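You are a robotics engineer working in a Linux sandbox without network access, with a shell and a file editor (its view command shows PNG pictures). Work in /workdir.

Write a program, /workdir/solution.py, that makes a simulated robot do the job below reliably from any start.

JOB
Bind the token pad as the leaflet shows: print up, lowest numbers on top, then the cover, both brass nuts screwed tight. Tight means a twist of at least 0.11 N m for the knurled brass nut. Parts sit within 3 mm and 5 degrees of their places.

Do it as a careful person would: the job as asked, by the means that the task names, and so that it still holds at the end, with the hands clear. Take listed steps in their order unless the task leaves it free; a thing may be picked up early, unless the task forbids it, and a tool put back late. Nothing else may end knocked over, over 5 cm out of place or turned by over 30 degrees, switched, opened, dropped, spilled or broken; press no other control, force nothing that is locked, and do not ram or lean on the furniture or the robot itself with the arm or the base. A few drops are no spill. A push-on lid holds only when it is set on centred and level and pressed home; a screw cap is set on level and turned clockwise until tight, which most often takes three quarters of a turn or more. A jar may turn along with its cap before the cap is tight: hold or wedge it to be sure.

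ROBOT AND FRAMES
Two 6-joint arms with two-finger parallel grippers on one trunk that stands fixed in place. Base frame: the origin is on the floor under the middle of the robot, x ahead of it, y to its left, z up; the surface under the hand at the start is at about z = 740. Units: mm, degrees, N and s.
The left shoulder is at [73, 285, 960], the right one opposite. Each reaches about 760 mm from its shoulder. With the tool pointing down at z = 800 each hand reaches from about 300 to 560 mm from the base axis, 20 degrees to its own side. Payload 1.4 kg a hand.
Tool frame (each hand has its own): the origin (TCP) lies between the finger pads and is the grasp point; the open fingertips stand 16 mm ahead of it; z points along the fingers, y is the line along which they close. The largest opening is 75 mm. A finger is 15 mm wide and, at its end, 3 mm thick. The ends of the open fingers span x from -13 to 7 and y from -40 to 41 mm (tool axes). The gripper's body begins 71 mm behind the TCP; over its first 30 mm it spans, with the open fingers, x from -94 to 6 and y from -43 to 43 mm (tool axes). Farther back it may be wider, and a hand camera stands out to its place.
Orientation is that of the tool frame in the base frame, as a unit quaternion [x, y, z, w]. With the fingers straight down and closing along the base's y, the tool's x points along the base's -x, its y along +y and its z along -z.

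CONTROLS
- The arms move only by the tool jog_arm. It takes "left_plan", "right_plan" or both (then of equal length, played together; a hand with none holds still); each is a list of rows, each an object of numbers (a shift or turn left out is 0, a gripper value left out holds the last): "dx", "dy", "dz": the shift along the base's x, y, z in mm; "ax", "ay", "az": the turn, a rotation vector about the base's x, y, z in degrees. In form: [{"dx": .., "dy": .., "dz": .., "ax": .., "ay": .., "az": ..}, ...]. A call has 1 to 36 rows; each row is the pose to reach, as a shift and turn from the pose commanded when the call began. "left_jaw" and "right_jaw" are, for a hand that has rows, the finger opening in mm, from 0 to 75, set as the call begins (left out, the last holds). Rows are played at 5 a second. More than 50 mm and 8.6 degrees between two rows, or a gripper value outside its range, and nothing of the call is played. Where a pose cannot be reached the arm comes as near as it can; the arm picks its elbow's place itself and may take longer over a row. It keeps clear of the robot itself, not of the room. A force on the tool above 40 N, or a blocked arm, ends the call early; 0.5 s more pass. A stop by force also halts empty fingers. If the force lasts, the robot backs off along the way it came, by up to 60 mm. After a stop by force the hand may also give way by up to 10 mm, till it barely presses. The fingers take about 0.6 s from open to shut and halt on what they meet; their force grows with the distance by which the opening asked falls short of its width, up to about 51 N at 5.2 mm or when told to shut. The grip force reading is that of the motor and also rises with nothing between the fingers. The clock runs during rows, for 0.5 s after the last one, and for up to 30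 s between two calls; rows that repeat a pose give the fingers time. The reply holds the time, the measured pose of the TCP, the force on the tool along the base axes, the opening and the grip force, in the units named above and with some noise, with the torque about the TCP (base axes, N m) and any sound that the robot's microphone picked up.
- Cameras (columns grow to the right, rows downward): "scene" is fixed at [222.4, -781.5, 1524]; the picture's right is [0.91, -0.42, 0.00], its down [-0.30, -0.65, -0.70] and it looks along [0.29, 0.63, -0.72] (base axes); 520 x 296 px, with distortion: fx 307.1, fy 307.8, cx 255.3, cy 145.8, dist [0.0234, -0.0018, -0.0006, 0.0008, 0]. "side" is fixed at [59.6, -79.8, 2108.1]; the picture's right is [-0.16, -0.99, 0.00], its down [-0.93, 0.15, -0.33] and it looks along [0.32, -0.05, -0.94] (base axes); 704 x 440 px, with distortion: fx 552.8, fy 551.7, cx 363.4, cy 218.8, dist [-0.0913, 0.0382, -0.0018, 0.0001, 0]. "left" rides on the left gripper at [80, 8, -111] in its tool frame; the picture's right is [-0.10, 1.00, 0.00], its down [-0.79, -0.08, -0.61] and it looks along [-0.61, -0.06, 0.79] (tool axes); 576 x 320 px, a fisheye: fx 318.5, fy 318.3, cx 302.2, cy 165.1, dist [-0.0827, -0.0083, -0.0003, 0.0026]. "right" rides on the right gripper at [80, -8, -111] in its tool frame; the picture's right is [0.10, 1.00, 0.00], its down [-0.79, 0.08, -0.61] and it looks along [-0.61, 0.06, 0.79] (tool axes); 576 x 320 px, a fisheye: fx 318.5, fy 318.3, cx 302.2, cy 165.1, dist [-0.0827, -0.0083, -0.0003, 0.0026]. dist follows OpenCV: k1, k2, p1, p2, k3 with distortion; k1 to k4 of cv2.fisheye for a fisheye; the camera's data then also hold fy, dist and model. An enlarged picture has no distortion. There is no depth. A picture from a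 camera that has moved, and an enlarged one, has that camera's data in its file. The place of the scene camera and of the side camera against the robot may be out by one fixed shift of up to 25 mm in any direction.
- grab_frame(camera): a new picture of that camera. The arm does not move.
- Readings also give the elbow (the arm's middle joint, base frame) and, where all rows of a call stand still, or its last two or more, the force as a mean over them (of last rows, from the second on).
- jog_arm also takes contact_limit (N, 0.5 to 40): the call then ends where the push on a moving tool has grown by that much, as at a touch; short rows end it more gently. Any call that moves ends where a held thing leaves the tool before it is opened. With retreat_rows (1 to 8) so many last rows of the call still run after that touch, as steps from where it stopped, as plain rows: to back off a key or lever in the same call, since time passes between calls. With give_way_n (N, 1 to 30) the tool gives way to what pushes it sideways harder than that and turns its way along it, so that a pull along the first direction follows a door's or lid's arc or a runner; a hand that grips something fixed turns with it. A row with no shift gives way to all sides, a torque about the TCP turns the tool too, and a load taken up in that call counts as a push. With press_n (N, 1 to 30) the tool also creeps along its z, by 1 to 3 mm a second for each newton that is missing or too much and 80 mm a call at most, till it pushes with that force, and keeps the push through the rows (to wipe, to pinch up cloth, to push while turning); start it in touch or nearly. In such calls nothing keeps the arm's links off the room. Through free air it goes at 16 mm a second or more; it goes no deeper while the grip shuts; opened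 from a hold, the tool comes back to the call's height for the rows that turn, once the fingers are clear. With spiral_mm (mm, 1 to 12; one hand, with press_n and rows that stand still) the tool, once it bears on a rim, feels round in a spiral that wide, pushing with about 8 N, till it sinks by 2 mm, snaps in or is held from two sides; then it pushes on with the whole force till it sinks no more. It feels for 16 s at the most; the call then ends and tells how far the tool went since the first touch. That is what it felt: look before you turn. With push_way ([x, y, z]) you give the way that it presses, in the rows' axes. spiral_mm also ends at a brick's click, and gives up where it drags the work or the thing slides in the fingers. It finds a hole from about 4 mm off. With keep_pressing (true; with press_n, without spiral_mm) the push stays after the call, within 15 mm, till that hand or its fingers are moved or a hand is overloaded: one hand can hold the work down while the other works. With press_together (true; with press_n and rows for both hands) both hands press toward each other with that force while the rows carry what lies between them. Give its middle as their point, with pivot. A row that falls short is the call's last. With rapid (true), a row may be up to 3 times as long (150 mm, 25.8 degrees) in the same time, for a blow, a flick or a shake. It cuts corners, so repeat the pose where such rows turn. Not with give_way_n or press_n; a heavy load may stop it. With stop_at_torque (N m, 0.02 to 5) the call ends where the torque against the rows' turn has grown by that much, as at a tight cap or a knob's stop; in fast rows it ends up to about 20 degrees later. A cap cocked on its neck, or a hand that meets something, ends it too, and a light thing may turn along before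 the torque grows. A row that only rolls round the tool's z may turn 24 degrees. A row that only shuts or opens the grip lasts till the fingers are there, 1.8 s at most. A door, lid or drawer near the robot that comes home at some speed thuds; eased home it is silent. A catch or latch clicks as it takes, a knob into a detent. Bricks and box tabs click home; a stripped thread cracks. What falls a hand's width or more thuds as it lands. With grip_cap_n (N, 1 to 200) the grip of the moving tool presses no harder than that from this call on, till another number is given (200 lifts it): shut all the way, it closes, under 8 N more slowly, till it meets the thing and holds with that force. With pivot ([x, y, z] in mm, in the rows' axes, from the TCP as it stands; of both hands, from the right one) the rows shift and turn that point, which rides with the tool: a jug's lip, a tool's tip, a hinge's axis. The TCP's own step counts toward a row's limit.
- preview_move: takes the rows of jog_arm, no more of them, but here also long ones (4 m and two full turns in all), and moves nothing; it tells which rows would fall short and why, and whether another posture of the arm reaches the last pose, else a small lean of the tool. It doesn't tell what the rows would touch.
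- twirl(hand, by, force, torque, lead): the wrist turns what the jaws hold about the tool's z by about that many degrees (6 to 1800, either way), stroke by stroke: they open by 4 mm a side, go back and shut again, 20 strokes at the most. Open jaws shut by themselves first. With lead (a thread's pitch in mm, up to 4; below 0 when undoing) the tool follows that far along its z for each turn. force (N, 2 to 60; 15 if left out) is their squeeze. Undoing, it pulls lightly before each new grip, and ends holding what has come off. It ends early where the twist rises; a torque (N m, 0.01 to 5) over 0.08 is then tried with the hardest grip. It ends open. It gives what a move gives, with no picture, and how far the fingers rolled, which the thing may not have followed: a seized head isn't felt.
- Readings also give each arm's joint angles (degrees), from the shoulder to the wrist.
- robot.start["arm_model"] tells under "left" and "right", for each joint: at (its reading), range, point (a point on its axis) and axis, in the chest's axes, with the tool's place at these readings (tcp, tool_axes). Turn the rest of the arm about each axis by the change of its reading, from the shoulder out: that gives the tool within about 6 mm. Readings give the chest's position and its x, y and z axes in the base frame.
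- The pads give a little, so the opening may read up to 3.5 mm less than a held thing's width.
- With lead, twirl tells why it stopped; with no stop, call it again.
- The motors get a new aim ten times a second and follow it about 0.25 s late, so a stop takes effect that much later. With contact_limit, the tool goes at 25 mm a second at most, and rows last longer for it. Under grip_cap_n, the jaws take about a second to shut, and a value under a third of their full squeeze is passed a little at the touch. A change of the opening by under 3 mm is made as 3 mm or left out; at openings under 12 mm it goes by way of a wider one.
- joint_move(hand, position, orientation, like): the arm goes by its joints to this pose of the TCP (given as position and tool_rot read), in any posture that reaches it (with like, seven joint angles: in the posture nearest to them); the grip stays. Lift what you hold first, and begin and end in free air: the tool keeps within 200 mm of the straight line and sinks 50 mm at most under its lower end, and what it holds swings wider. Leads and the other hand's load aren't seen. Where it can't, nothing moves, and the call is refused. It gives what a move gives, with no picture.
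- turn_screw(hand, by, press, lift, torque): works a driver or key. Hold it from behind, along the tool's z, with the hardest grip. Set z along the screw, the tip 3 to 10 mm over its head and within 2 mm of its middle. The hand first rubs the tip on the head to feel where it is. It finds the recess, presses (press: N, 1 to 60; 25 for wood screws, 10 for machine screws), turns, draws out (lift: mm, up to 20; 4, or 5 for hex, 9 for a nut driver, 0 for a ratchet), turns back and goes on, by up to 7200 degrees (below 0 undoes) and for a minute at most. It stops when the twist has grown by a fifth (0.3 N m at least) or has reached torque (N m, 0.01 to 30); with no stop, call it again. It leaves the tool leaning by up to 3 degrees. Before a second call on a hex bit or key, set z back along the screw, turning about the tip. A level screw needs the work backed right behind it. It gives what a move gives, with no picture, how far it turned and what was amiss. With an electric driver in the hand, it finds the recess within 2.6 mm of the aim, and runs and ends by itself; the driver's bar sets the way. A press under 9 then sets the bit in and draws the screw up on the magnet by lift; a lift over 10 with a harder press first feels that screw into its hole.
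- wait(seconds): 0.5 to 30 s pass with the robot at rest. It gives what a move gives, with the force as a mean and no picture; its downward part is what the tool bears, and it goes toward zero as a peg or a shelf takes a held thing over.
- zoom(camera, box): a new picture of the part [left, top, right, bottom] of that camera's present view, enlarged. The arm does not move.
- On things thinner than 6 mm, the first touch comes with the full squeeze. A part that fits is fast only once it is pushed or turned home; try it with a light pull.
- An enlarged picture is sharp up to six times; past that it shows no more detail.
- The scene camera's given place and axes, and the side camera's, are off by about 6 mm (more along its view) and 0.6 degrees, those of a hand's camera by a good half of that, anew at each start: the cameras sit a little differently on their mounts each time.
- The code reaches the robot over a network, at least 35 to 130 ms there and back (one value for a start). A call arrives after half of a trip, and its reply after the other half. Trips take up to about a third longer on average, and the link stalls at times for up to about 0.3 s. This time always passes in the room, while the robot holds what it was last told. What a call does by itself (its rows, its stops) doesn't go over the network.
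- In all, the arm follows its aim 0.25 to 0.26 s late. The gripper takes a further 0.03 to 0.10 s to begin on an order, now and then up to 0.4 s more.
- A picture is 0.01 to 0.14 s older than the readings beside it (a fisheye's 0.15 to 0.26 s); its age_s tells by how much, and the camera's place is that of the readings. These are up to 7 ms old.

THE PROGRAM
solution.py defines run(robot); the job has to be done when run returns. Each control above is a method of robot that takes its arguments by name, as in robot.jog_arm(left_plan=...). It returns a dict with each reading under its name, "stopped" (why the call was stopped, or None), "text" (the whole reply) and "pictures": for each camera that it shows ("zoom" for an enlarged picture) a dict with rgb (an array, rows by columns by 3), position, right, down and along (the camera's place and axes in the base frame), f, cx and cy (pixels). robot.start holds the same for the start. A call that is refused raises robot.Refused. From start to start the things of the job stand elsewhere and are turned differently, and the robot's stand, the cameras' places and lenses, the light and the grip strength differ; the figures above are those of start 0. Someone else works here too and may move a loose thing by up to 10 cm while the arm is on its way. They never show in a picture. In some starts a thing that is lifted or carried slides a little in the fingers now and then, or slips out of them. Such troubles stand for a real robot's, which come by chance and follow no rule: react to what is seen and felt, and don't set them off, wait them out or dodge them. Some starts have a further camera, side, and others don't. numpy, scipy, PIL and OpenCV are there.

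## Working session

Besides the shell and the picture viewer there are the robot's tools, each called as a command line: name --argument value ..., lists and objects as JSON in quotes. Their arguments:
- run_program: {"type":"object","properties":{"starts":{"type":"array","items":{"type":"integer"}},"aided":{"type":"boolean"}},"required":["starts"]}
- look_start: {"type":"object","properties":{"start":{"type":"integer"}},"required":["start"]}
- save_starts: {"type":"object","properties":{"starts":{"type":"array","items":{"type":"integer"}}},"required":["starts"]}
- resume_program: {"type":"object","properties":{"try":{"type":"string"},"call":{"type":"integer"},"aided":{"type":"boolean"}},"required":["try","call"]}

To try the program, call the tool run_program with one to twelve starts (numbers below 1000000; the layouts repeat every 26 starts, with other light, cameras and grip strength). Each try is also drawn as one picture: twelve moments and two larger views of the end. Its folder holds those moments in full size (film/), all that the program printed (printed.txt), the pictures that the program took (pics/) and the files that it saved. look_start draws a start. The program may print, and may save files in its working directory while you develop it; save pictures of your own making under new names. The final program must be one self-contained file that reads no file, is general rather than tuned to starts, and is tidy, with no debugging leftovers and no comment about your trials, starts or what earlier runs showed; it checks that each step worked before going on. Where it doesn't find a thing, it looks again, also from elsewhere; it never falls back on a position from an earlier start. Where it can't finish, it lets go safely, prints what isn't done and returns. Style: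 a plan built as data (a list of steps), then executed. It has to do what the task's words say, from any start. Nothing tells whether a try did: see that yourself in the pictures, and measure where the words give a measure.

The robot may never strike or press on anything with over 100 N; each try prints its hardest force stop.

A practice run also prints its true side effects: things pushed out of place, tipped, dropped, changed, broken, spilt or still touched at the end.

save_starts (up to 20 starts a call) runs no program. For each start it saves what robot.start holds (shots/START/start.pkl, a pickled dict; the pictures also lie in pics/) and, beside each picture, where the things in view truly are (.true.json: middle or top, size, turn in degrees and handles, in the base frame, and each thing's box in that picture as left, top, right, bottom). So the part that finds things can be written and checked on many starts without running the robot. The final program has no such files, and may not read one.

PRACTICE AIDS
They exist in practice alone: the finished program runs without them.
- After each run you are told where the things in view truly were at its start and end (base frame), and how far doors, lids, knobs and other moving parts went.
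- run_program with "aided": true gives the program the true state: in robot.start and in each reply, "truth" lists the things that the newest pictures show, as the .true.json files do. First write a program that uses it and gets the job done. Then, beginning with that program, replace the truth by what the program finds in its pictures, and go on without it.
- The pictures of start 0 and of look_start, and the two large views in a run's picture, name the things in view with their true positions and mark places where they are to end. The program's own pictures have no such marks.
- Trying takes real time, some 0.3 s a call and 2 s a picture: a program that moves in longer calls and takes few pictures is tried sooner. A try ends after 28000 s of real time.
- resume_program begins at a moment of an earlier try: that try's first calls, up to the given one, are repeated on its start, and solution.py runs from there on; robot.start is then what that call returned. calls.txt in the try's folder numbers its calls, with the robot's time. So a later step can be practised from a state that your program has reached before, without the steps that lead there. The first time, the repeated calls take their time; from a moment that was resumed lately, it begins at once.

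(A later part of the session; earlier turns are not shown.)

```bash
cd /workdir && cat src/e_bench.py src/f_plan.py
```

```text
# ----------------------------------------------------------- the workplace

WADS = ("blue", "green", "yellow", "pink")
REST = np.array([112.0, 40.0, 14.0])
LOOKOUTS = ((0, 250, 985, 2), (55, 260, 985, 3), (45, 340, 1000, 22), (15, 340, 1000, 22), (-20, 330, 1000, 22))


def top_points(length, width):
    return table_grid((0, 0), (1, 1), 1 / 12, 0)[:, ::3].reshape(-1, 3) * [length / 2, width / 2, 1]


class Bench:
    """Both arms, and what is known of the things on the table."""

    def __init__(self, robot):
        self.link, self.calibration = Link(robot), Calibration()
        self.arms = [Arm(self.link, hand, self.calibration) for hand in HANDS]
        self.slabs, self.nuts, self.rests, self.bumps = {}, [], [], []
        self.stack, self.turns, self.printed = ["board"], [0.0, 0.0], {}

    def level(self, name):
        """The height at which a part's top is expected."""
        if name == "nut":
            return TABLE + NUT_HEIGHT
        if name in self.stack:
            return TABLE + sum(THICKNESS[below] for below in self.stack[:self.stack.index(name) + 1])
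        raised = name == "cover" and (name not in self.slabs or self.slabs[name][2, 3] > TABLE + 10)
        return TABLE + THICKNESS[name] + raised * REST[2]

    def pad(self, above=0.0):
        """The frame of the pad's top, or one that much higher."""
        return levelled(self.slabs[self.stack[-1]], self.level(self.stack[-1]) + above)

    def heads(self, pad=None):
        """Where the posts end."""
        return apply(levelled(self.pad() if pad is None else pad, TABLE + POST_TOP), HOLES)

    def on_posts(self, frame):
        """Whether a slab at this frame has the posts in its holes."""
        if self.stack[-1] not in self.slabs:
            return False
        return np.linalg.norm((apply(frame, HOLES) - self.heads())[:, :2], axis=1).max() < 12

    def note(self, name, frame):
        if name == "nut":
            self.nuts = [other for other in self.nuts if distance(other, frame) > 21] + [frame]
            return
        self.slabs[name] = frame
        if name in self.stack or self.on_posts(frame):
            return
        gap = frame[2, 3] - TABLE - THICKNESS[name]
        if name == "cover" and abs(gap - REST[2]) < 5:
            self.rests = [other for other in self.rests if distance(other, frame) > 21] + [frame]
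        if gap > 8 or tilt_of(frame) > 3.5:
            self.bumps.append(frame)    # something lies under the slab there

    def forget(self, name, frame):
        self.slabs.pop(name, None)
        self.nuts = [other for other in self.nuts if name != "nut" or distance(other, frame) > 21]

    def obstacles(self, name, frame):
        """Points on all that stands on the table, but for the part that lies at this frame."""
        points = [apply(other, top_points(LENGTH, WIDTH)) for kind, other in self.slabs.items() if kind != name]
        points += [apply(other, nut_points()) for other in self.nuts if name != "nut" or distance(other, frame) > 21]
        points += [apply(rest, top_points(*REST[:2])) - THICKNESS["cover"] * UP for rest in self.rests
                   if name != "cover" or distance(rest, frame) > 21]
        if name not in self.stack and self.stack[-1] in self.slabs:
            points += [self.heads() - drop * UP for drop in np.arange(5, POST_TOP, 5)]
            points += [head + POST_RADIUS * ring(6) for head in self.heads()]
        return np.vstack([np.zeros((0, 3)), *points])

    def park(self, arm):
        parked = arm.radial(*LOOKOUTS[-1])
        if distance(arm.tool(), parked) > 30:
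            arm.travel(parked)

    def go(self, arm, target):
        """Travels there, with the other arm out of the way."""
        self.park(next(other for other in self.arms if other is not arm))
        arm.travel(target)

    # ---- looking

    def measure(self, arm, name, guess):
        """A close look at a part that lies about there; its frame, or None."""
        frame = self.measure_nut(arm, guess) if name == "nut" else self.measure_slab(arm, name, guess)
        if frame is not None:
            self.forget(name, guess)
            self.note(name, frame)
        return frame

    def measure_nut(self, arm, guess):
        on_pad = guess[2, 3] > self.level("nut") + 25
        level = self.pad(NUT_HEIGHT)[2, 3] if on_pad else self.level("nut")
        for _ in range(2):
            guess = levelled(guess, level)
            frame = fit_loose_nut(arm.look(apply(guess, nut_points(10 if on_pad else 22))), guess)
            if frame is None or distance(frame, guess) < 12:
                break
            guess = frame
        return frame if frame is None or tilt_of(frame) > 45 else levelled(frame, level)

    def fit_from(self, view, name, start, tilt):
        """Fits a slab that may be tilted by about so much against that start; None if the picture doesn't bear it out."""
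        leeway = (60, 60, 2, 0.7, 0.7, 20) if name in self.stack[1:] else (60, 60, 30, tilt, tilt, 20)
        frame, clarity = facing(view, name, fit_slab(view, name, start, leeway, 48).frame)
        if name in self.stack[1:] and frame[:3, 0] @ self.pad()[:3, 0] < 0:
            frame = frame @ HALF_TURN
        fit = fit_slab(view, name, frame, leeway, 8)
        debug_fit(self, view, name, fit, tilt, clarity, print_share(view, fit.frame))
        sure = fit.support[2:4].min() > 0.2 if name in self.stack[1:] else clarity > 0.25 or tilt_of(fit.frame) > 45
        return fit if fit.good and sure else None

    def fit_fallen(self, view, name, near):
        """The best fit of a slab that has come to rest on or against the pad, or None."""
        fits = []
        for rise, leans in ((45, (0, -30, 30)), (25, (0, -25, 25)), (33, (-55, 55, -85, 85))):
            place = search_blob(view, name, TABLE + rise, near[:2, 3])
            for lean in () if place is None else leans:
                start = place @ pose(rot=turn((1, 0, 0), lean))
                if apply(inverse(start), view.pose[:3, 3])[2] > 40:
                    fits.append(self.fit_from(view, name, start, 20))
        fits = [fit for fit in fits if fit and fit.support.sum() > 3.3 and foot_of(name, fit.frame) > TABLE - 8]
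        return max(fits, key=lambda fit: fit.support.sum(), default=None)

    def measure_slab(self, arm, name, guess):
        for _ in range(2):
            view = arm.look(apply(guess, slab_corners(22, (0, 30 if name == "board" else 0))))
            places = [place for place, _ in search_slab(view, name, guess[2, 3], guess[:2, 3], (170, 170))]
            nearest = min(places, key=lambda place: distance(place, guess), default=guess)
            guess = guess if tilt_of(guess) > 4 and distance(nearest, guess) < 20 else nearest
            fit = self.fit_from(view, name, guess, 6)
            if name not in self.stack and not (fit and fit.support.sum() > 4):
                fallen = self.fit_fallen(view, name, guess)
                fit = fallen if not fit or fallen and fallen.support.sum() > fit.support.sum() + 0.5 else fit
            if fit:
                in_camera = inverse(view.pose) @ fit.frame
                self.printed[name] = print_share(view, fit.frame) > 0.05
                if name not in self.stack and self.on_posts(fit.frame):
                    self.calibration.observe(arm, view, name, fit, self.pad(THICKNESS[name])[2, 3])
                elif name != "cover" or name in self.stack:
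                    self.calibration.observe(arm, view, name, fit, self.level(name))
                return arm.place(view).pose @ in_camera
            if not places or view.shows(view.project(apply(guess, slab_corners()))).all():
                break
        return None

    def scan(self, arm, names):
        """Looks for these parts in a wide picture from where the arm is; gives the frames found, by name."""
        view, found = arm.look(), {}
        for name in names:
            if name == "nut":
                guesses = search_nuts(arm.place(view))
            else:
                guesses = [place for place, share in search_slab(arm.place(view), name, self.level(name)) if share > 0.4]
            looks = (self.measure(arm, name, guess) for guess in guesses
                     if distance(guess, view.pose) < 620 and guess[0, 3] < 790)
            frames = list(itertools.islice((frame for frame in looks if frame is not None), 3 if name == "nut" else 1))
            if name == "nut":
                self.nuts = frames + [nut for nut in self.nuts if all(distance(nut, frame) > 40 for frame in frames)]
            if frames:
                found[name] = frames[0]
        return found

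    def survey(self):
        for arm in self.arms:
            self.park(arm)
        for arm in self.arms:
            arm.calibrate_camera()
            for lookout in LOOKOUTS:
                self.go(arm, arm.radial(*lookout))
                self.scan(arm, [*WADS, "board", "cover", "nut"])
        for arm in self.arms:
            for name in sorted(set(self.slabs) - {"cover"}, key=lambda name: arm.radius(self.slabs[name][:3, 3])):
                for _, tool in itertools.islice(self.overlooks(self.slabs[name][:3, 3], [arm]), 2):
                    if self.calibration.sightings[arm.hand] < 6:
                        self.go(arm, tool)
                        self.measure(arm, name, self.slabs[name])

    def overlooks(self, point, arms=None):
        """Arms and poses from which that point shows well, best first."""
        for arm in sorted(arms or self.arms, key=lambda arm: arm.radius(point)):
            radius = arm.radius(point)
            tools = [arm.radial(swing - arm.side * arm.azimuth(point), np.clip(radius - 60, 230, 470), point[2] + height,
                                np.clip((radius - 500) / 8, 0, 25)) for swing, height in ((0, 150), (16, 200), (-16, 175))]
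            tools[1:1] = [pointing(point + 110 * UP, arm.azimuth(point) + yaw) for yaw in (-85, 85)]
            yield from ((arm, tool) for tool in tools if radius < 800 and arm.margin(tool) > 0)

    def locate(self, name, hint):
        """A part's present frame: where it was seen last, or else wherever it is."""
        for arm, tool in itertools.islice(self.overlooks(hint[:3, 3]), 5) if hint is not None else ():
            self.go(arm, tool)
            frame = self.measure(arm, name, hint)
            frame = self.scan(arm, [name]).get(name) if frame is None else frame
            if frame is not None:
                return frame
        if hint is not None and name not in self.stack:
            self.forget(name, hint)
        for arm, lookout in itertools.product(self.arms, LOOKOUTS):
            self.go(arm, arm.radial(*lookout))
            frame = self.scan(arm, [name]).get(name)
            if frame is not None:
                return frame
        raise Trouble(f"the {name} is nowhere to be seen")


# --------------------------------------------------------- choosing a grasp

Move = collections.namedtuple("Move", "arm stance grip ends")
LIFT = 76.0
SPOTS = np.array([flat_pose(x, y, TABLE, yaw) for x in range(280, 541, 30) for y in range(-360, 361, 30)
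                  for yaw in range(0, 360, 20)])
SLIDES = np.array([length * heading(yaw) for length in (25, 45, 70, 100) for yaw in range(0, 360, 20)])
POSTS = np.vstack([HOLES + rise * UP for rise in np.arange(5, POST_TOP, 5)])


def grasp_pose(offset, yaw, pitch, depth, lean=0):
    """The tool in a part's frame, with the fingertips that far along its x and that deep beside it."""
    tool = pose(rot=turn((1, 0, 0), lean)) @ pointing((0, 0, 0), yaw, pitch)
    lowest = apply(tool, [(7, 0, 16), (-8, 0, 16)])[:, 2].min()
    contact = apply(tool, (7 * np.clip(pitch / 45, -1, 1), 0, 16))
    return shifted(tool, [offset - contact[0], -contact[1], -depth - lowest])


def is_propped(frame):
    """Whether a slab leans steeply, with one long edge on the posts."""
    return abs(frame[2, 1]) > np.sin(np.radians(16))


def righted(name, frame):
    """The frame that the hand goes by: a propped slab is handled like a level one a little above its foot."""
    if not is_propped(frame):
        return frame
    top = foot_of(name, frame) + height_of(name) + np.interp(tilt_of(frame), (45, 55, 70, 85), (2, 10, 14, 26))
    return flat_pose(*apply(frame, -height_of(name) / 2 * UP)[:2], top, yaw_of(frame))


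def stances(name, frame):
    """The frames, against a part's own, that its grasps may be set in."""
    yield inverse(frame) @ righted(name, frame)
    if 0.1 < abs(frame[2, 1]) < 0.7:
        way = np.sign(frame[2, 1])
        edge = np.array([0, -way * WIDTH / 2, 0])
        yield pose(edge + [0, 5 * way, 0.35 * height_of(name)], turn((1, 0, 0), -0.8 * way * height_of(name))) @ pose(-edge)


def grasps(name, height, exact):
    """The ways to take a part with its top at that height, and how awkward each is.
    Exact ones hold it squarely and leave the camera a steep view, as the posts call for."""
    if name == "nut":
        ways = itertools.product([0], range(0, 360, 20), [0], [0] if exact else (0, 15, 28, 38, 45), [(0, 7.5)])
    else:
        if name in WADS:
            leans = [(0, 8.0), (-4, 6.0), (4, 6.0)]
        elif TABLE + 10 < height < TABLE + 25:
            leans = [(0, 5.0), (-4, 6.5), (4, 6.5), (-8, 8.0), (8, 8.0)]
        else:
            leans = [(0, 3.5)]
        if exact:
            ways = itertools.product((-20, 0, 20), (0, 180), [0], (-8, 0, 8, 16), leans[:1])
        else:
            ways = itertools.product(range(-60, 61, 20), (0, 180), (0, -14, 14, -27, 27), (-10, 0, 10, 20, 30, 38, 45), leans)
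    grips, awkward = zip(*[(grasp_pose(offset, yaw + skew, pitch, depth, lean),
                            0.3 * abs(offset) + 0.6 * abs(pitch) + 2.5 * abs(skew) + 15 * abs(lean))
                           for offset, yaw, skew, pitch, (lean, depth) in ways])
    return np.array(grips), np.array(awkward)


def touches(name):
    """The ways to set the shut fingertips on a part's top, and how awkward each is."""
    spots = [(0, 0, 0)] if name == "nut" else itertools.product((-55, -20, 20, 55), (-14, 0, 14), [0])
    tools, awkward = [], []
    for spot, yaw, (pitch, roll) in itertools.product(spots, range(0, 360, 20), ((0, 0), (25, 0), (40, 0), (55, 90), (55, -90))):
        if name == "nut" or np.linalg.norm(HOLES - spot, axis=1).min() > 15:
            tool = pointing(spot, yaw, pitch) @ pose(-16 * UP, turn(UP, roll))
            tools.append(shifted(tool, -apply(tool, list(itertools.product((7, -8), (-3, 3), [16])))[:, 2].min() * UP))
            awkward.append(0.8 * pitch + 0.2 * abs(spot[0]) + 0.8 * abs(spot[1]))
    return np.array(tools), np.array(awkward)


def efforts(arms, frames, grips, lift=LIFT):
    """By arm, frame and grip: how near to its limits the arm works there; infinite where it can't."""
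    tools = frames[:, None] @ grips
    margins = np.array([np.minimum(arm.margin(tools), arm.margin(shifted(tools, lift * UP)) + 4) for arm in arms])
    return np.where(margins > 4, 2.5 * np.maximum(20 - margins, 0), np.inf)


def grasp_costs(bench, name, frames):
    """How awkward it is to take a part that lies at each of these frames."""
    grips, awkward = grasps(name, frames[0, 2, 3], False)
    easiest = np.argsort(awkward)[:400]
    return (awkward[easiest] + efforts(bench.arms, frames, grips[easiest])).min((0, 2))


def clearance(tool, obstacles, opening=OPEN):
    """How far the hand keeps from these points."""
    points = apply(inverse(tool), obstacles)
    return outside([*gripper_hulls(opening), CAMERA_HULL], points[np.linalg.norm(points, axis=1) < 230]).min(initial=99)


def room_at(points, obstacles):
    """How far each point is from the nearest obstacle, seen from above."""
    return np.minimum(cKDTree(obstacles[:, :2]).query(points[..., :2])[0], 200)


def free_spots(bench, name, frame):
    """Places on the table where there is room to lay the part down."""
    spots = shifted(SPOTS, height_of(name) * UP)
    middles = apply(spots, [(x, 0, 0) for x in ([0] if name == "nut" else (-55, -28, 0, 28, 55))])
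    bumps = [apply(bump, top_points(*REST[:2])) for bump in bench.bumps]
    room = room_at(middles, np.vstack([bench.obstacles(name, frame), *bumps])).min(1)
    keep = room > 52
    if name != "board":
        keep &= np.linalg.norm(spots[:, None, :2, 3] - bench.heads()[:, :2], axis=2).min(1) > 110
    return spots[keep], 0.3 * np.maximum(80 - room[keep], 0)


def best_move(bench, name, frame, ends, costs, exact):
    """The handiest way to carry a part to one of these frames; None if there is none.
    The costs are those of the frames, for both arms or for each."""
    obstacles, openings = bench.obstacles(name, frame), np.arange(OPEN, 22, -7) if name == "nut" else [OPEN]
    for stance in () if exact and is_propped(frame) or not len(ends) else stances(name, frame):
        place = frame @ stance
        grips, awkward = grasps(name, place[2, 3], exact)
        start = awkward + efforts(bench.arms, place[None], grips)
        least = start.min((0, 1))
        if tilt_of(place) > 5:
            least[apply(place @ grips, [(0, -40, 16), (0, 40, 16)])[..., 2].min(1) < TABLE - 1] = np.inf
        if tilt_of(ends[0]) > 90:
            least[((ends[0] @ grips)[:, 2, 2] > -0.2) | ((ends[0] @ grips)[:, 2, 3] < TABLE + 110)] = np.inf
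        usable = (i for i in np.argsort(least) if np.isfinite(least[i])
                  and all(clearance(place @ grips[i], obstacles, opening) > 2.5 for opening in openings)
                  and (name != "board" or clearance(grips[i], POSTS) > 2.5))
        usable = list(itertools.islice(usable, 40))
        total = start[..., usable] + efforts(bench.arms, ends, grips[usable]) + costs[..., None] if usable else []
        for index in np.argsort(total, axis=None)[:600]:
            hand, end, way = np.unravel_index(index, total.shape)
            grip = grips[usable[way]]
            if np.isfinite(total[hand, end, way]) and (exact or clearance(ends[end] @ grip, obstacles) > 5):
                debug('move', name, exact, HANDS[hand], round(total[hand, end, way]), 'grip', grip[:3, 3], round(yaw_of(grip) + 180), round(180 - tilt_of(grip)), 'to', ends[end][:3, 3], round(yaw_of(ends[end])), 'stance', round(tilt_of(stance)))
                return Move(bench.arms[hand], stance, grip, ends[np.argsort(total[hand, :, way])])
    return None


def best_slide(bench, name, frame, costs_at):
    """The handiest way to drag a part to frames for which that function gives low costs; None if there is none."""
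    obstacles, ends = bench.obstacles(name, frame), shifted(np.tile(frame, (len(SLIDES), 1, 1)), SLIDES)
    ends[:, 2, 3] = frame[2, 3] if name in bench.stack else TABLE + height_of(name)
    face = apply(frame, nut_points() if name == "nut" else top_points(LENGTH, WIDTH))
    room = room_at(face + np.linspace(0, 1, 8)[:, None, None, None] * SLIDES[:, None], obstacles).min(-1)
    lengths = np.linalg.norm(SLIDES, axis=1)
    costs = np.minimum(costs_at(ends), 500 + np.linalg.norm(ends[:, :2, 3] - [330, 0], axis=1)) + 0.3 * lengths
    costs += 6 * np.maximum(26 - room[-1], 0) + 25 * np.maximum(np.minimum(room[0], 12) - room.min(0), 0)
    grips, awkward = touches(name)
    total = awkward + efforts(bench.arms, frame[None], grips) + efforts(bench.arms, ends, grips) + costs[:, None]
    for index in np.argsort(total, axis=None)[:600]:
        hand, end, way = np.unravel_index(index, total.shape)
        clear = all(clearance(place @ grips[way], obstacles, 0) > 3 for place in (frame, ends[end]))
        if np.isfinite(total[hand, end, way]) and clear and (name not in bench.stack or clearance(grips[way], POSTS, 0) > 12):
            debug('slide', name, HANDS[hand], round(total[hand, end, way]), 'grip', grips[way][:3, 3], round(180 - tilt_of(grips[way])), 'by', SLIDES[end], room[[0, -1], end])
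            return Move(bench.arms[hand], np.eye(4), grips[way], ends[[end]])
    return None


def next_move(bench, name, frame, goals, goal_costs):
    """The move that takes a part to one of its goals, or else to a spot from where one move will;
    and whether it is the last."""
    print_up = bench.printed.get(name, True)
    move = best_move(bench, name, frame, goals, goal_costs, True) if print_up else overturning(bench, name, frame)
    if move:
        return move, print_up
    spots, costs = free_spots(bench, name, frame)
    grips, awkward = grasps(name, TABLE, True)
    arrival = (efforts(bench.arms, goals, grips) + goal_costs[..., None]).min(1, keepdims=True)
    if not np.isfinite(arrival).any():
        raise Trouble(f"no hand can take the {name} to the pad")
    onward = (awkward + efforts(bench.arms, spots, grips) + arrival).min((0, 2))
    onward = np.minimum(onward, 300 + np.linalg.norm(spots[:, :2, 3] - [330, 0], axis=1))
    return best_move(bench, name, frame, spots, costs + onward + 0.05 * distance(spots, frame), False), False


def overturning(bench, name, frame):
    """A move that stands a slab on its end, leaning so that it falls on its other face; or None."""
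    spots, costs = free_spots(bench, name, frame)
    foot = np.array([LENGTH / 2, 0, 0])
    leaning = pose(-foot - THICKNESS[name] * UP, turn((0, 1, 0), 107)) @ pose(-foot)
    for side in () if is_propped(frame) else (np.eye(4), HALF_TURN):
        move = best_move(bench, name, frame, spots @ leaning @ side, 3 * costs + 0.1 * distance(spots, frame), False)
        if move:
            return move
    return None


def turning_costs(arms, heads):
    """By arm and post: how awkward it is to turn a nut there."""
    costs = []
    for arm in arms:
        frames = np.array([flat_pose(*head, arm.azimuth(head)) for head in heads])
        grips = np.array([pointing(14 * UP, yaw) for yaw in (-60, 0, 60)])
        costs.append(efforts([arm], frames, grips, 42)[0].max(1))
    return np.array(costs)


def site_costs(bench, sites):
    """How awkward it is to build the pad at each of these frames."""
    sites = shifted(sites, (TABLE - sites[:, 2:3, 3]) * UP)
    grips, awkward = grasps("blue", TABLE, True)
    costs = (awkward + efforts(bench.arms, shifted(sites, 14 * UP), grips, 90)).min((0, 2))
    return costs + sum(turning_costs(bench.arms, apply(sites, [hole + POST_TOP * UP])[:, 0]).min(0) for hole in HOLES)
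```

```bash
cd /workdir && cat src/g_work.py src/h_stack.py
```

```text
# ---------------------------------------------------------- handling parts

GRIP, HARD_GRIP = 20.0, 200.0
VANTAGES = np.array(sorted(itertools.product(range(-120, 121, 10), range(-120, 121, 10), (0, 20, 40)), key=np.linalg.norm))


def sight_nut(arm, guess, normal=UP):
    return fit_nut(arm.look(apply(guess, nut_points(14)), at_load=True), guess, normal)


def inspect(arm):
    """Measures how the part sits in the hand; gives how far it is from where it was taken to sit."""
    before = arm.held
    guess = arm.tool() @ before
    if tilt_of(guess) > 50:
        return None
    if arm.part == "nut":
        frame = sight_nut(arm, guess, unit(np.cross(UP, arm.tool()[:3, 1])))
    else:
        view = arm.look(apply(guess, slab_corners(12)), at_load=True)
        fit = fit_slab(view, arm.part, arm.tool() @ before, (30, 30, 20, 12, 12, 20), 48)
        fit = fit_slab(view, arm.part, fit.frame, (10, 10, 10, 5, 5, 5), 8)
        debug_fit(arm, view, arm.part, fit)
        frame = fit.frame if fit.good else None
    if frame is None:
        return None
    arm.carry(arm.part, inverse(arm.tool()) @ frame)
    debug('inhand', difference(inverse(before) @ arm.held, np.eye(4)))
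    return np.linalg.norm(arm.load - apply(before, body_of(arm.part)), axis=1).max()


def line_up(bench, name, frame, move):
    """Looks at the part from close by and brings the hand just above it; gives its frame."""
    arm, planned = move.arm, frame
    for gap in (18, 0):
        frame = bench.measure(arm, name, frame)
        if frame is None or distance(frame, planned) > 14 or abs(wrap(yaw_of(frame) - yaw_of(planned))) > 7:
            raise Trouble(f"the {name} isn't where it was")
        if gap:
            arm.straight(frame @ move.stance @ pose(gap * UP) @ move.grip)
    miss = difference(arm.tool(), frame @ move.stance @ pose(18 * UP) @ move.grip)
    if np.linalg.norm(miss[:2]) > (1.2 if name == "nut" else 2.0) or np.linalg.norm(miss[3:]) > 1.2:
        arm.settle(frame @ move.stance @ pose(12 * UP) @ move.grip, [[0, 0, 16]], 1.0 if name == "nut" else 1.6)
    return frame


def gripped(name, frame, move):
    """The frame of a part after the fingers have shut on it: they turn a slab square, or stand a propped one up."""
    if name == "nut":
        seen = sight_nut(move.arm, frame)
        return frame if seen is None else seen
    width, diagonal = move.arm.reading("width"), np.hypot(WIDTH, THICKNESS[name])
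    if width > WIDTH - 1.5 or abs(frame[2, 1]) < 0.1:
        return frame @ move.stance @ pose(rot=turn(UP, 0.7 * wrap(2 * yaw_of(move.grip)) / 2))
    lean = np.degrees(np.arccos(WIDTH / diagonal) + np.arccos(width / diagonal))
    stood = frame @ move.stance @ pose(rot=turn((1, 0, 0), np.copysign(lean, frame[2, 1])))
    return shifted(stood, (foot_of(name, frame) - foot_of(name, stood)) * UP)


def take(bench, name, frame, move):
    """Picks the part up, if it still lies where the move expects it."""
    arm = move.arm
    bench.go(arm, arm.raised(frame @ move.stance @ move.grip))
    arm.open()
    if tilt_of(frame) < 50:
        frame = line_up(bench, name, frame, move)
    target = frame @ move.stance @ move.grip
    arm.straight(target, 4)
    debug('at grasp', difference(arm.tool(), target), arm.reading('wrist_force'))
    for _ in range(3):
        if arm.tool()[2, 3] > target[2, 3] + 1.5:
            arm.straight(shifted(arm.tool(), -2.2 * UP))
    if arm.tool()[2, 3] > target[2, 3] + 3:
        raise Trouble(f"the fingers don't get down beside the {name}")
    arm.jaws(0, grip_cap_n=HARD_GRIP if name == "nut" else GRIP)
    debug('shut', difference(arm.tool(), target), arm.reading('width'), arm.reading('grip_force'))
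    arm.carry(name, inverse(arm.tool()) @ gripped(name, frame, move))
    if not arm.has_hold():
        arm.open()
        raise Trouble(f"the fingers haven't got the {name}")
    bench.forget(name, frame)
    arm.straight(shifted(arm.tool(), 20 * UP), 5)
    arm.rise()
    inspect(arm)


def grip_of(arm):
    """The tool in the frame of the part that it holds."""
    return inverse(righted(arm.part, arm.tool() @ arm.held)) @ arm.tool()


def fingertips(arm):
    return np.array([(x, y * arm.reading("width") / 2, 16) for x in (-8, 7) for y in (-1, 1)])


def overhang(arm):
    """How far the fingertips reach below the held part."""
    return -apply(inverse(arm.held), fingertips(arm))[:, 2].min() - height_of(arm.part)


def set_down(bench, arm, end):
    """Lowers the part to that frame and lets it go; gives the frame at which it is then found.
    A slab that is held on edge is tipped onto its back."""
    name, target = arm.part, end @ grip_of(arm)
    lowest = apply(target, np.vstack([arm.load, fingertips(arm)]))[:, 2].min()
    target = shifted(target, (foot_of(name, end) - lowest) * UP)
    if arm.tool()[2, 3] > target[2, 3] + 50:
        arm.straight(shifted(target, 14 * UP), 10)
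    if arm.tool()[2, 3] > target[2, 3] + 1:
        arm.straight(target, 3)
    debug('lowered', difference(arm.tool(), target), arm.reading('wrist_force'))
    frame = arm.tool() @ arm.held
    if tilt_of(frame) < 16:
        sink(arm, arm.tool()[2, 3] - target[2, 3] + 0.5, 3)
    arm.open()
    if abs(frame[2, 1]) > 0.75:
        arm.straight(shifted(arm.tool(), (TABLE + 58 - arm.tool()[2, 3]) * UP), 7)
        arm.straight(shifted(arm.tool(), -55 * unit(frame[:3, 2] * [1, 1, 0])), 5)
    arm.straight(shifted(arm.tool(), 20 * UP), 7)
    arm.rise()
    if tilt_of(end) > 90:
        end = levelled(shifted(end, 52 * unit(end[:3, 2] * [1, 1, 0])), TABLE + height_of(name))
    bench.note(name, end)
    frame = bench.measure(arm, name, end)
    return bench.locate(name, end) if frame is None else frame


def lay_down(bench, arm, spots):
    """Sets the part down on the first of these spots that the hand gets at; gives its frame."""
    grip, obstacles = grip_of(arm), bench.obstacles(arm.part, arm.tool() @ arm.held)
    spots = spots[np.minimum(arm.margin(spots @ grip), arm.margin(arm.raised(spots @ grip))) > 1]
    if not len(spots):
        raise Trouble(f"there is no room to lay the {arm.part} down")
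    spot = next((spot for spot in spots[:200] if clearance(spot @ grip, obstacles) > 5), spots[0])
    bench.go(arm, arm.raised(spot @ grip))
    inspect(arm)
    return set_down(bench, arm, spot)


def drag(arm, shift):
    """Moves the tool by that much, adding what friction swallows."""
    start, length = arm.tool(), np.linalg.norm(shift)
    for step in (length + 5, 7, 7, 7, 7):
        if (arm.tool() - start)[:3, 3] @ unit(shift) < length:
            arm.straight(shifted(arm.tool(), step * unit(shift)), 4)
    debug('drag', shift, (arm.tool() - start)[:3, 3], arm.reading('wrist_force'))


def rub(bench, arm, tool, depth, shifts, give=0.0):
    """Presses the shut fingertips on what lies under that pose, and moves them by one shift after the other.
    They follow it down as far as it may give way."""
    bench.go(arm, arm.raised(tool))
    arm.jaws(0, grip_cap_n=GRIP)
    arm.straight(shifted(tool, 6 * UP), 5)
    arm.straight(shifted(tool, -depth * UP), 2)
    debug('rub', difference(arm.tool(), tool), arm.reading('wrist_force'))
    for shift in shifts:
        while tool[2, 3] - give + 3 < arm.tool()[2, 3] and arm.reading("wrist_force")[2] < 4 and depth < give + 16:
            arm.straight(shifted(arm.tool(), -4 * UP), 2)
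            depth += 4
        drag(arm, shift)
    arm.straight(shifted(arm.tool(), (depth + 20) * UP), 6)
    let_go(bench)


def slide(bench, name, frame, costs_at):
    """Drags a part over the table to where that function's costs are low; gives its frame."""
    move = best_slide(bench, name, frame, costs_at)
    if move is None:
        raise Trouble(f"no hand gets at the {name} where it lies")
    end = levelled(move.ends[0], move.ends[0, 2, 3])
    rub(bench, move.arm, frame @ move.grip, 12, [(end - frame)[:3, 3]])
    bench.forget(name, frame)
    bench.note(name, end)
    return bench.locate(name, end)


def nudge(bench, point, shifts):
    """Pushes a nut at that point with the shut fingertips, by the first of these shifts that is handy."""
    obstacles = bench.obstacles("nut", pose(point))
    ranks, yaws, pitches = np.transpose(list(itertools.product(range(len(shifts)), (-90, 90), (0, 20, 40))))
    ways = unit(np.array(shifts)[ranks])
    strokes = np.array(shifts)[ranks] + 10 * ways
    starts = np.array([pointing(point - 20 * way, np.degrees(np.arctan2(way[1], way[0])) + yaw, pitch) @ pose(-16 * UP)
                       for way, yaw, pitch in zip(ways, yaws, pitches)])
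    costs = efforts(bench.arms, starts, np.eye(4)[None], 60)[..., 0] + pitches + 20 * ranks
    costs[:, [min(clearance(shifted(start, share * stroke), obstacles, 0) for share in (0, 0.5, 1)) < 2
              for start, stroke in zip(starts, strokes)]] = np.inf
    if not np.isfinite(costs).any():
        raise Trouble("no hand gets at the nut where it lies")
    hand, best = np.unravel_index(costs.argmin(), costs.shape)
    arm = bench.arms[hand]
    debug('nudge', arm.hand, point, ways[best])
    bench.go(arm, arm.raised(starts[best]))
    arm.jaws(0, grip_cap_n=GRIP)
    arm.reach(starts[best], 4, 1.5)
    drag(arm, strokes[best])
    arm.rise()
    arm.open()


def topple(bench, frame):
    """Tips over a nut that stands on its rim; gives its frame."""
    middle, axis = apply(frame, -NUT_HEIGHT / 2 * UP), frame[:3, 2]
    way = axis * np.sign(axis @ (middle - bench.pad()[:3, 3])) * np.sign(bench.pad()[2, 3] - middle[2])
    nudge(bench, middle + 7 * UP, [14 * way, -14 * way, *(turn(UP, yaw) @ way * 40 for yaw in (45, -45, 70, -70, 90, -90, 115, -115))])
    return bench.locate("nut", frame)


def fetch(bench, name, frame, goals, goal_costs):
    """Gets the part into a hand that can take it to one of the goals; gives that arm."""
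    for _ in range(6):
        if name == "nut" and tilt_of(frame) > 45:
            frame = topple(bench, frame)
            continue
        move, last = next_move(bench, name, frame, goals, goal_costs)
        if move is None:
            frame = slide(bench, name, frame, lambda ends: grasp_costs(bench, name, ends))
            continue
        take(bench, name, frame, move)
        if last:
            return move.arm
        frame = lay_down(bench, move.arm, move.ends)
    raise Trouble(f"the {name} doesn't come to lie handily")


def vantage(arm, tool, heads):
    """The pose nearest to that one from which the camera sees these post heads past the load."""
    tools = shifted(np.tile(tool, (len(VANTAGES), 1, 1)), VANTAGES)
    local = (heads - tools[:, None, :3, 3]) @ tool[:3, :3]
    eye = arm.lens.pose[:3, 3]
    sights = eye + np.linspace(0.2, 1, 40)[:, None, None, None] * (local - eye)
    free = outside([*gripper_hulls(float(arm.reading("width"))), arm.load], sights).min((0, 2)) > 7
    shown = arm.lens.shows(arm.lens.project(local), 12).all(1)
    fine = np.flatnonzero(free & shown & (arm.margin(tools) > 5))
    if not len(fine):
        raise Trouble("the posts can't be seen past the hand")
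    return tools[fine[0]]


def sight_head(arm, head):
    frame = fit_post(arm.look(apply(pose(head), revolved([(13, -6), (13, 10)]))), pose(head))
    return None if frame is None else frame[:3, 3]


def sight_posts(arm, heads):
    """A level frame midway between the posts' heads, set like the pad's; None if they aren't about there."""
    seen = [sight_head(arm, head) for head in heads]
    if any(point is None for point in seen):
        return None
    eye, span = arm.eye(), seen[1] - seen[0]
    middle = eye + (np.mean(seen, 0) - eye) * np.linalg.norm(HOLES[1] - HOLES[0]) / np.linalg.norm(span)
    debug('posts', np.linalg.norm(span), middle - heads.mean(0))
    if abs(middle[2] - heads[0, 2]) > 3.5:
        return None
    return flat_pose(*middle, np.degrees(np.arctan2(span[1], span[0]))) @ pose(-HOLES.mean(0))


def sink(arm, depth, slack):
    """Goes straight down by that much, unless the hand falls behind by more than the slack."""
    goal, behind = arm.tool()[2, 3] - depth, 0.0
    while arm.tool()[2, 3] > goal + 0.7 and behind < slack:
        before = arm.tool()
        step = np.clip(before[2, 3] - goal, 2.5, 6)
        arm.straight(shifted(before, -step * UP), 1.3)
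        gained = before[2, 3] - arm.tool()[2, 3]
        behind += max(step - gained, -1)
        debug('sink', round(step, 1), difference(arm.tool(), before)[:3], arm.reading('wrist_force'))
        if gained < step / 2 and arm.reading("wrist_force")[2] > 4.5:
            break


def let_go(bench):
    """Empties both hands, laying down what they still hold, and lifts them clear."""
    for arm in bench.arms:
        name = arm.part
        if name:
            frame = levelled(arm.tool() @ arm.held, TABLE + height_of(name))
            if arm.has_hold():
                arm.rise()
                spots, costs = free_spots(bench, name, frame)
                costs = costs + efforts([arm], spots, grip_of(arm)[None]).ravel() + 0.1 * distance(spots, frame)
                lay_down(bench, arm, spots[np.argsort(costs)])
            else:
                bench.note(name, frame)
        arm.carry(None)
        arm.push(0)
        arm.open()
        arm.rise()


# ------------------------------------------------------ building the stack

def bring_pad_near(bench):
    """Drags the pad to a better place if the hands can't work on it where it is."""
    for _ in range(4):
        if np.isfinite(site_costs(bench, bench.pad()[None])[0]):
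            return
        top = bench.stack[-1]
        slide(bench, top, bench.locate(top, bench.pad()), lambda ends: 3 * site_costs(bench, ends))
    raise Trouble("the pad lies out of the hands' reach")


def place_board(bench):
    """Leaves the back board where it lies, unless the hands would work there at the limit of their reach."""
    for _ in range(3):
        frame = bench.locate("board", bench.slabs.get("board"))
        cost = site_costs(bench, frame[None])[0]
        debug('site', cost)
        if cost < 30:
            return
        spots, costs = free_spots(bench, "board", frame)
        costs += 3 * site_costs(bench, spots) + 0.1 * distance(spots, frame)
        move = best_move(bench, "board", frame, spots, costs, False)
        if move is None or site_costs(bench, move.ends[:1])[0] > cost - 15:
            break
        take(bench, "board", frame, move)
        lay_down(bench, move.arm, move.ends)
    bring_pad_near(bench)


def hovering(arm, pad):
    """The tool's pose that has the held slab a little above the posts of a pad."""
    return levelled(pad, TABLE + POST_TOP + THICKNESS[arm.part] + 18) @ inverse(arm.held)


def close_in(arm, posts):
    """Both posts show only from far aside, and the arm's readings are exact only over short ways. So this
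    sights the nearer post again from close by; gives the corrected frame, or None if the post isn't there."""
    tool = hovering(arm, posts)
    head = min(apply(posts, HOLES), key=lambda head: np.linalg.norm(head - apply(tool, arm.lens.pose[:3, 3])))
    arm.travel(vantage(arm, tool, head[None]))
    seen = sight_head(arm, head)
    debug('close', None if seen is None else seen - head, (arm.tool() - tool)[:3, 3], unit(head - arm.eye()))
    return shifted(posts, seen - head) if seen is not None and np.linalg.norm(seen - head) < 8 else None


def aim_at_posts(bench, arm):
    """Looks past the held slab for the posts; gives the frame between their heads."""
    top = bench.stack[-1]
    for _ in range(4):
        bench.go(arm, vantage(arm, hovering(arm, bench.pad()), bench.heads()))
        if inspect(arm) is None:
            raise Trouble(f"the {arm.part} can't be made out in the hand")
        posts = sight_posts(arm, bench.heads())
        posts = None if posts is None else close_in(arm, posts)
        if posts is not None:
            bench.slabs[top] = levelled(posts, bench.level(top))
            return posts
        if bench.measure(arm, top, bench.pad()) is None:
            bench.locate(top, bench.pad())
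    raise Trouble("the posts can't be made out")


def descent(name, way):
    """The frames that a slab goes through against that of the posts' heads, and how deep its holes must get.
    A hole's lower edge catches where a post's thread ends, if it rubs there. So a wad leans, and pushes
    the posts along the way it leans: then they only touch the holes' upper edges."""
    def at(depth, leaning, pushed):
        middle = HOLES.mean(0)
        place = pose(middle + [2.5 * way * pushed, -2.5 * pushed, -depth], from_rotvec([5 * leaning, 3 * way * leaning, 0]))
        return place @ pose(THICKNESS[name] * UP - middle)

    if name == "cover":
        return [at(depth, 0, 0) for depth in (*np.arange(-4.5, 6), 6, 6)], 3.0
    frames = [at(depth, 1, np.clip((depth - 4) / 8, 0, 1)) for depth in range(-7, 14)]
    return frames + [at(14, 0.6, 1), at(15, 0.3, 1), at(16, 0, 1), at(16, 0, 1)], 11.0


def back_out(arm, depths):
    """Takes the slab off the posts with its deeper end first, lest it jam there and lift the pad."""
    high, low = apply(arm.tool() @ arm.held, HOLES)[np.argsort(depths)]
    angle = 1.4 * np.degrees(np.ptp(depths) / np.linalg.norm(low - high))
    arm.straight(pose(high, turn(np.cross(low - high, UP), angle)) @ pose(-high) @ arm.tool(), 1.5)
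    arm.straight(shifted(arm.tool(), 25 * UP), 3)


def thread(bench, arm):
    """Brings the held slab's holes over the posts and down on them."""
    name = arm.part
    for number, skew in enumerate((0, 0, 0.7, -0.7)):
        posts = aim_at_posts(bench, arm) @ flat_pose(0, 0, 0, skew)
        frames, needed = descent(name, (-1) ** (number + len(bench.stack)))
        for _ in range(3):
            if overhang(arm) + THICKNESS[name] < min(2.5, THICKNESS[name] / 3):
                raise Trouble(f"the {name} has slid to the fingers' ends")
            arm.settle(posts @ frames[0] @ inverse(arm.held), apply(arm.held, HOLES), 0.5)
            slid = inspect(arm)
            if slid is not None and slid < 1.2:
                break
        arm.play([posts @ frame @ inverse(arm.held) for frame in frames[1:]])
        seen = inspect(arm) is not None
        depths = posts[2, 3] - apply(arm.tool() @ arm.held, HOLES - THICKNESS[name] * UP)[:, 2]
        debug('RESULT', name, 'PASS' if depths.min() > needed else 'FAIL', depths, arm.reading('wrist_force'))
        if seen and depths.min() > min(needed, posts[2, 3] - bench.pad()[2, 3] - overhang(arm) - 2):
            return
        back_out(arm, depths)
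    raise Trouble(f"the {name} doesn't go onto the posts")


def seat_gap(bench, name, frame):
    """How far a slab's holes are above their place on the pad."""
    return apply(frame, HOLES)[:, 2].max() - bench.pad(THICKNESS[name])[2, 3]


def is_seated(bench, name, frame, slack=2.2):
    debug('seat', name, apply(frame, HOLES)[:, 2] - bench.pad(THICKNESS[name])[2, 3], tilt_of(frame), bench.on_posts(frame))
    return bench.on_posts(frame) and seat_gap(bench, name, frame) < slack and tilt_of(frame) < 0.73 * slack


def rub_down(bench, name, frame):
    """Rubs a slab that hangs on the posts to and fro with the fingertips, so that it drops; gives its frame."""
    spot, give = apply(frame, (0, 9 if name == "cover" else 17, 0)), seat_gap(bench, name, frame)
    tools = np.array([pointing(spot + 16 * UP, yaw_of(frame) + yaw) for yaw in range(0, 360, 30)])
    tools = tools[[clearance(shifted(tool, -give * UP), bench.heads(), 0) > 4 for tool in tools]]
    costs = efforts(bench.arms, tools, np.eye(4)[None], 40)[..., 0]
    if not np.isfinite(costs).any():
        return frame
    hand, way = np.unravel_index(costs.argmin(), costs.shape)
    strokes = [3 * heading(yaw_of(frame) + yaw) for yaw in (90, 270, 0, 180, 90, 270)]
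    rub(bench, bench.arms[hand], tools[way], 6, strokes, give)
    return bench.locate(name, frame)


def rubbed_flat(bench, name, frame):
    for _ in range(3):
        if bench.on_posts(frame) and not is_propped(frame) and not is_seated(bench, name, frame):
            frame = rub_down(bench, name, frame)
    return frame


def stack(bench, name):
    """Puts a slab over the posts, flat on what is there already; the cover's last bit may be left to the nuts."""
    slack = 3.6 if name == "cover" else 2.2
    bring_pad_near(bench)
    frame = rubbed_flat(bench, name, bench.locate(name, bench.slabs.get(name)))
    if not is_seated(bench, name, frame, slack):
        arm = fetch(bench, name, frame, bench.pad(THICKNESS[name])[None], np.zeros(1))
        thread(bench, arm)
        seat = levelled(arm.tool() @ arm.held, bench.pad(THICKNESS[name])[2, 3])
        bench.slabs[bench.stack[-1]] = shifted(seat, -THICKNESS[name] * UP)
        if not is_seated(bench, name, rubbed_flat(bench, name, set_down(bench, arm, seat)), slack):
            raise Trouble(f"the {name} doesn't lie flat on the pad")
    del bench.slabs[bench.stack[-1]]
    bench.stack.append(name)
```

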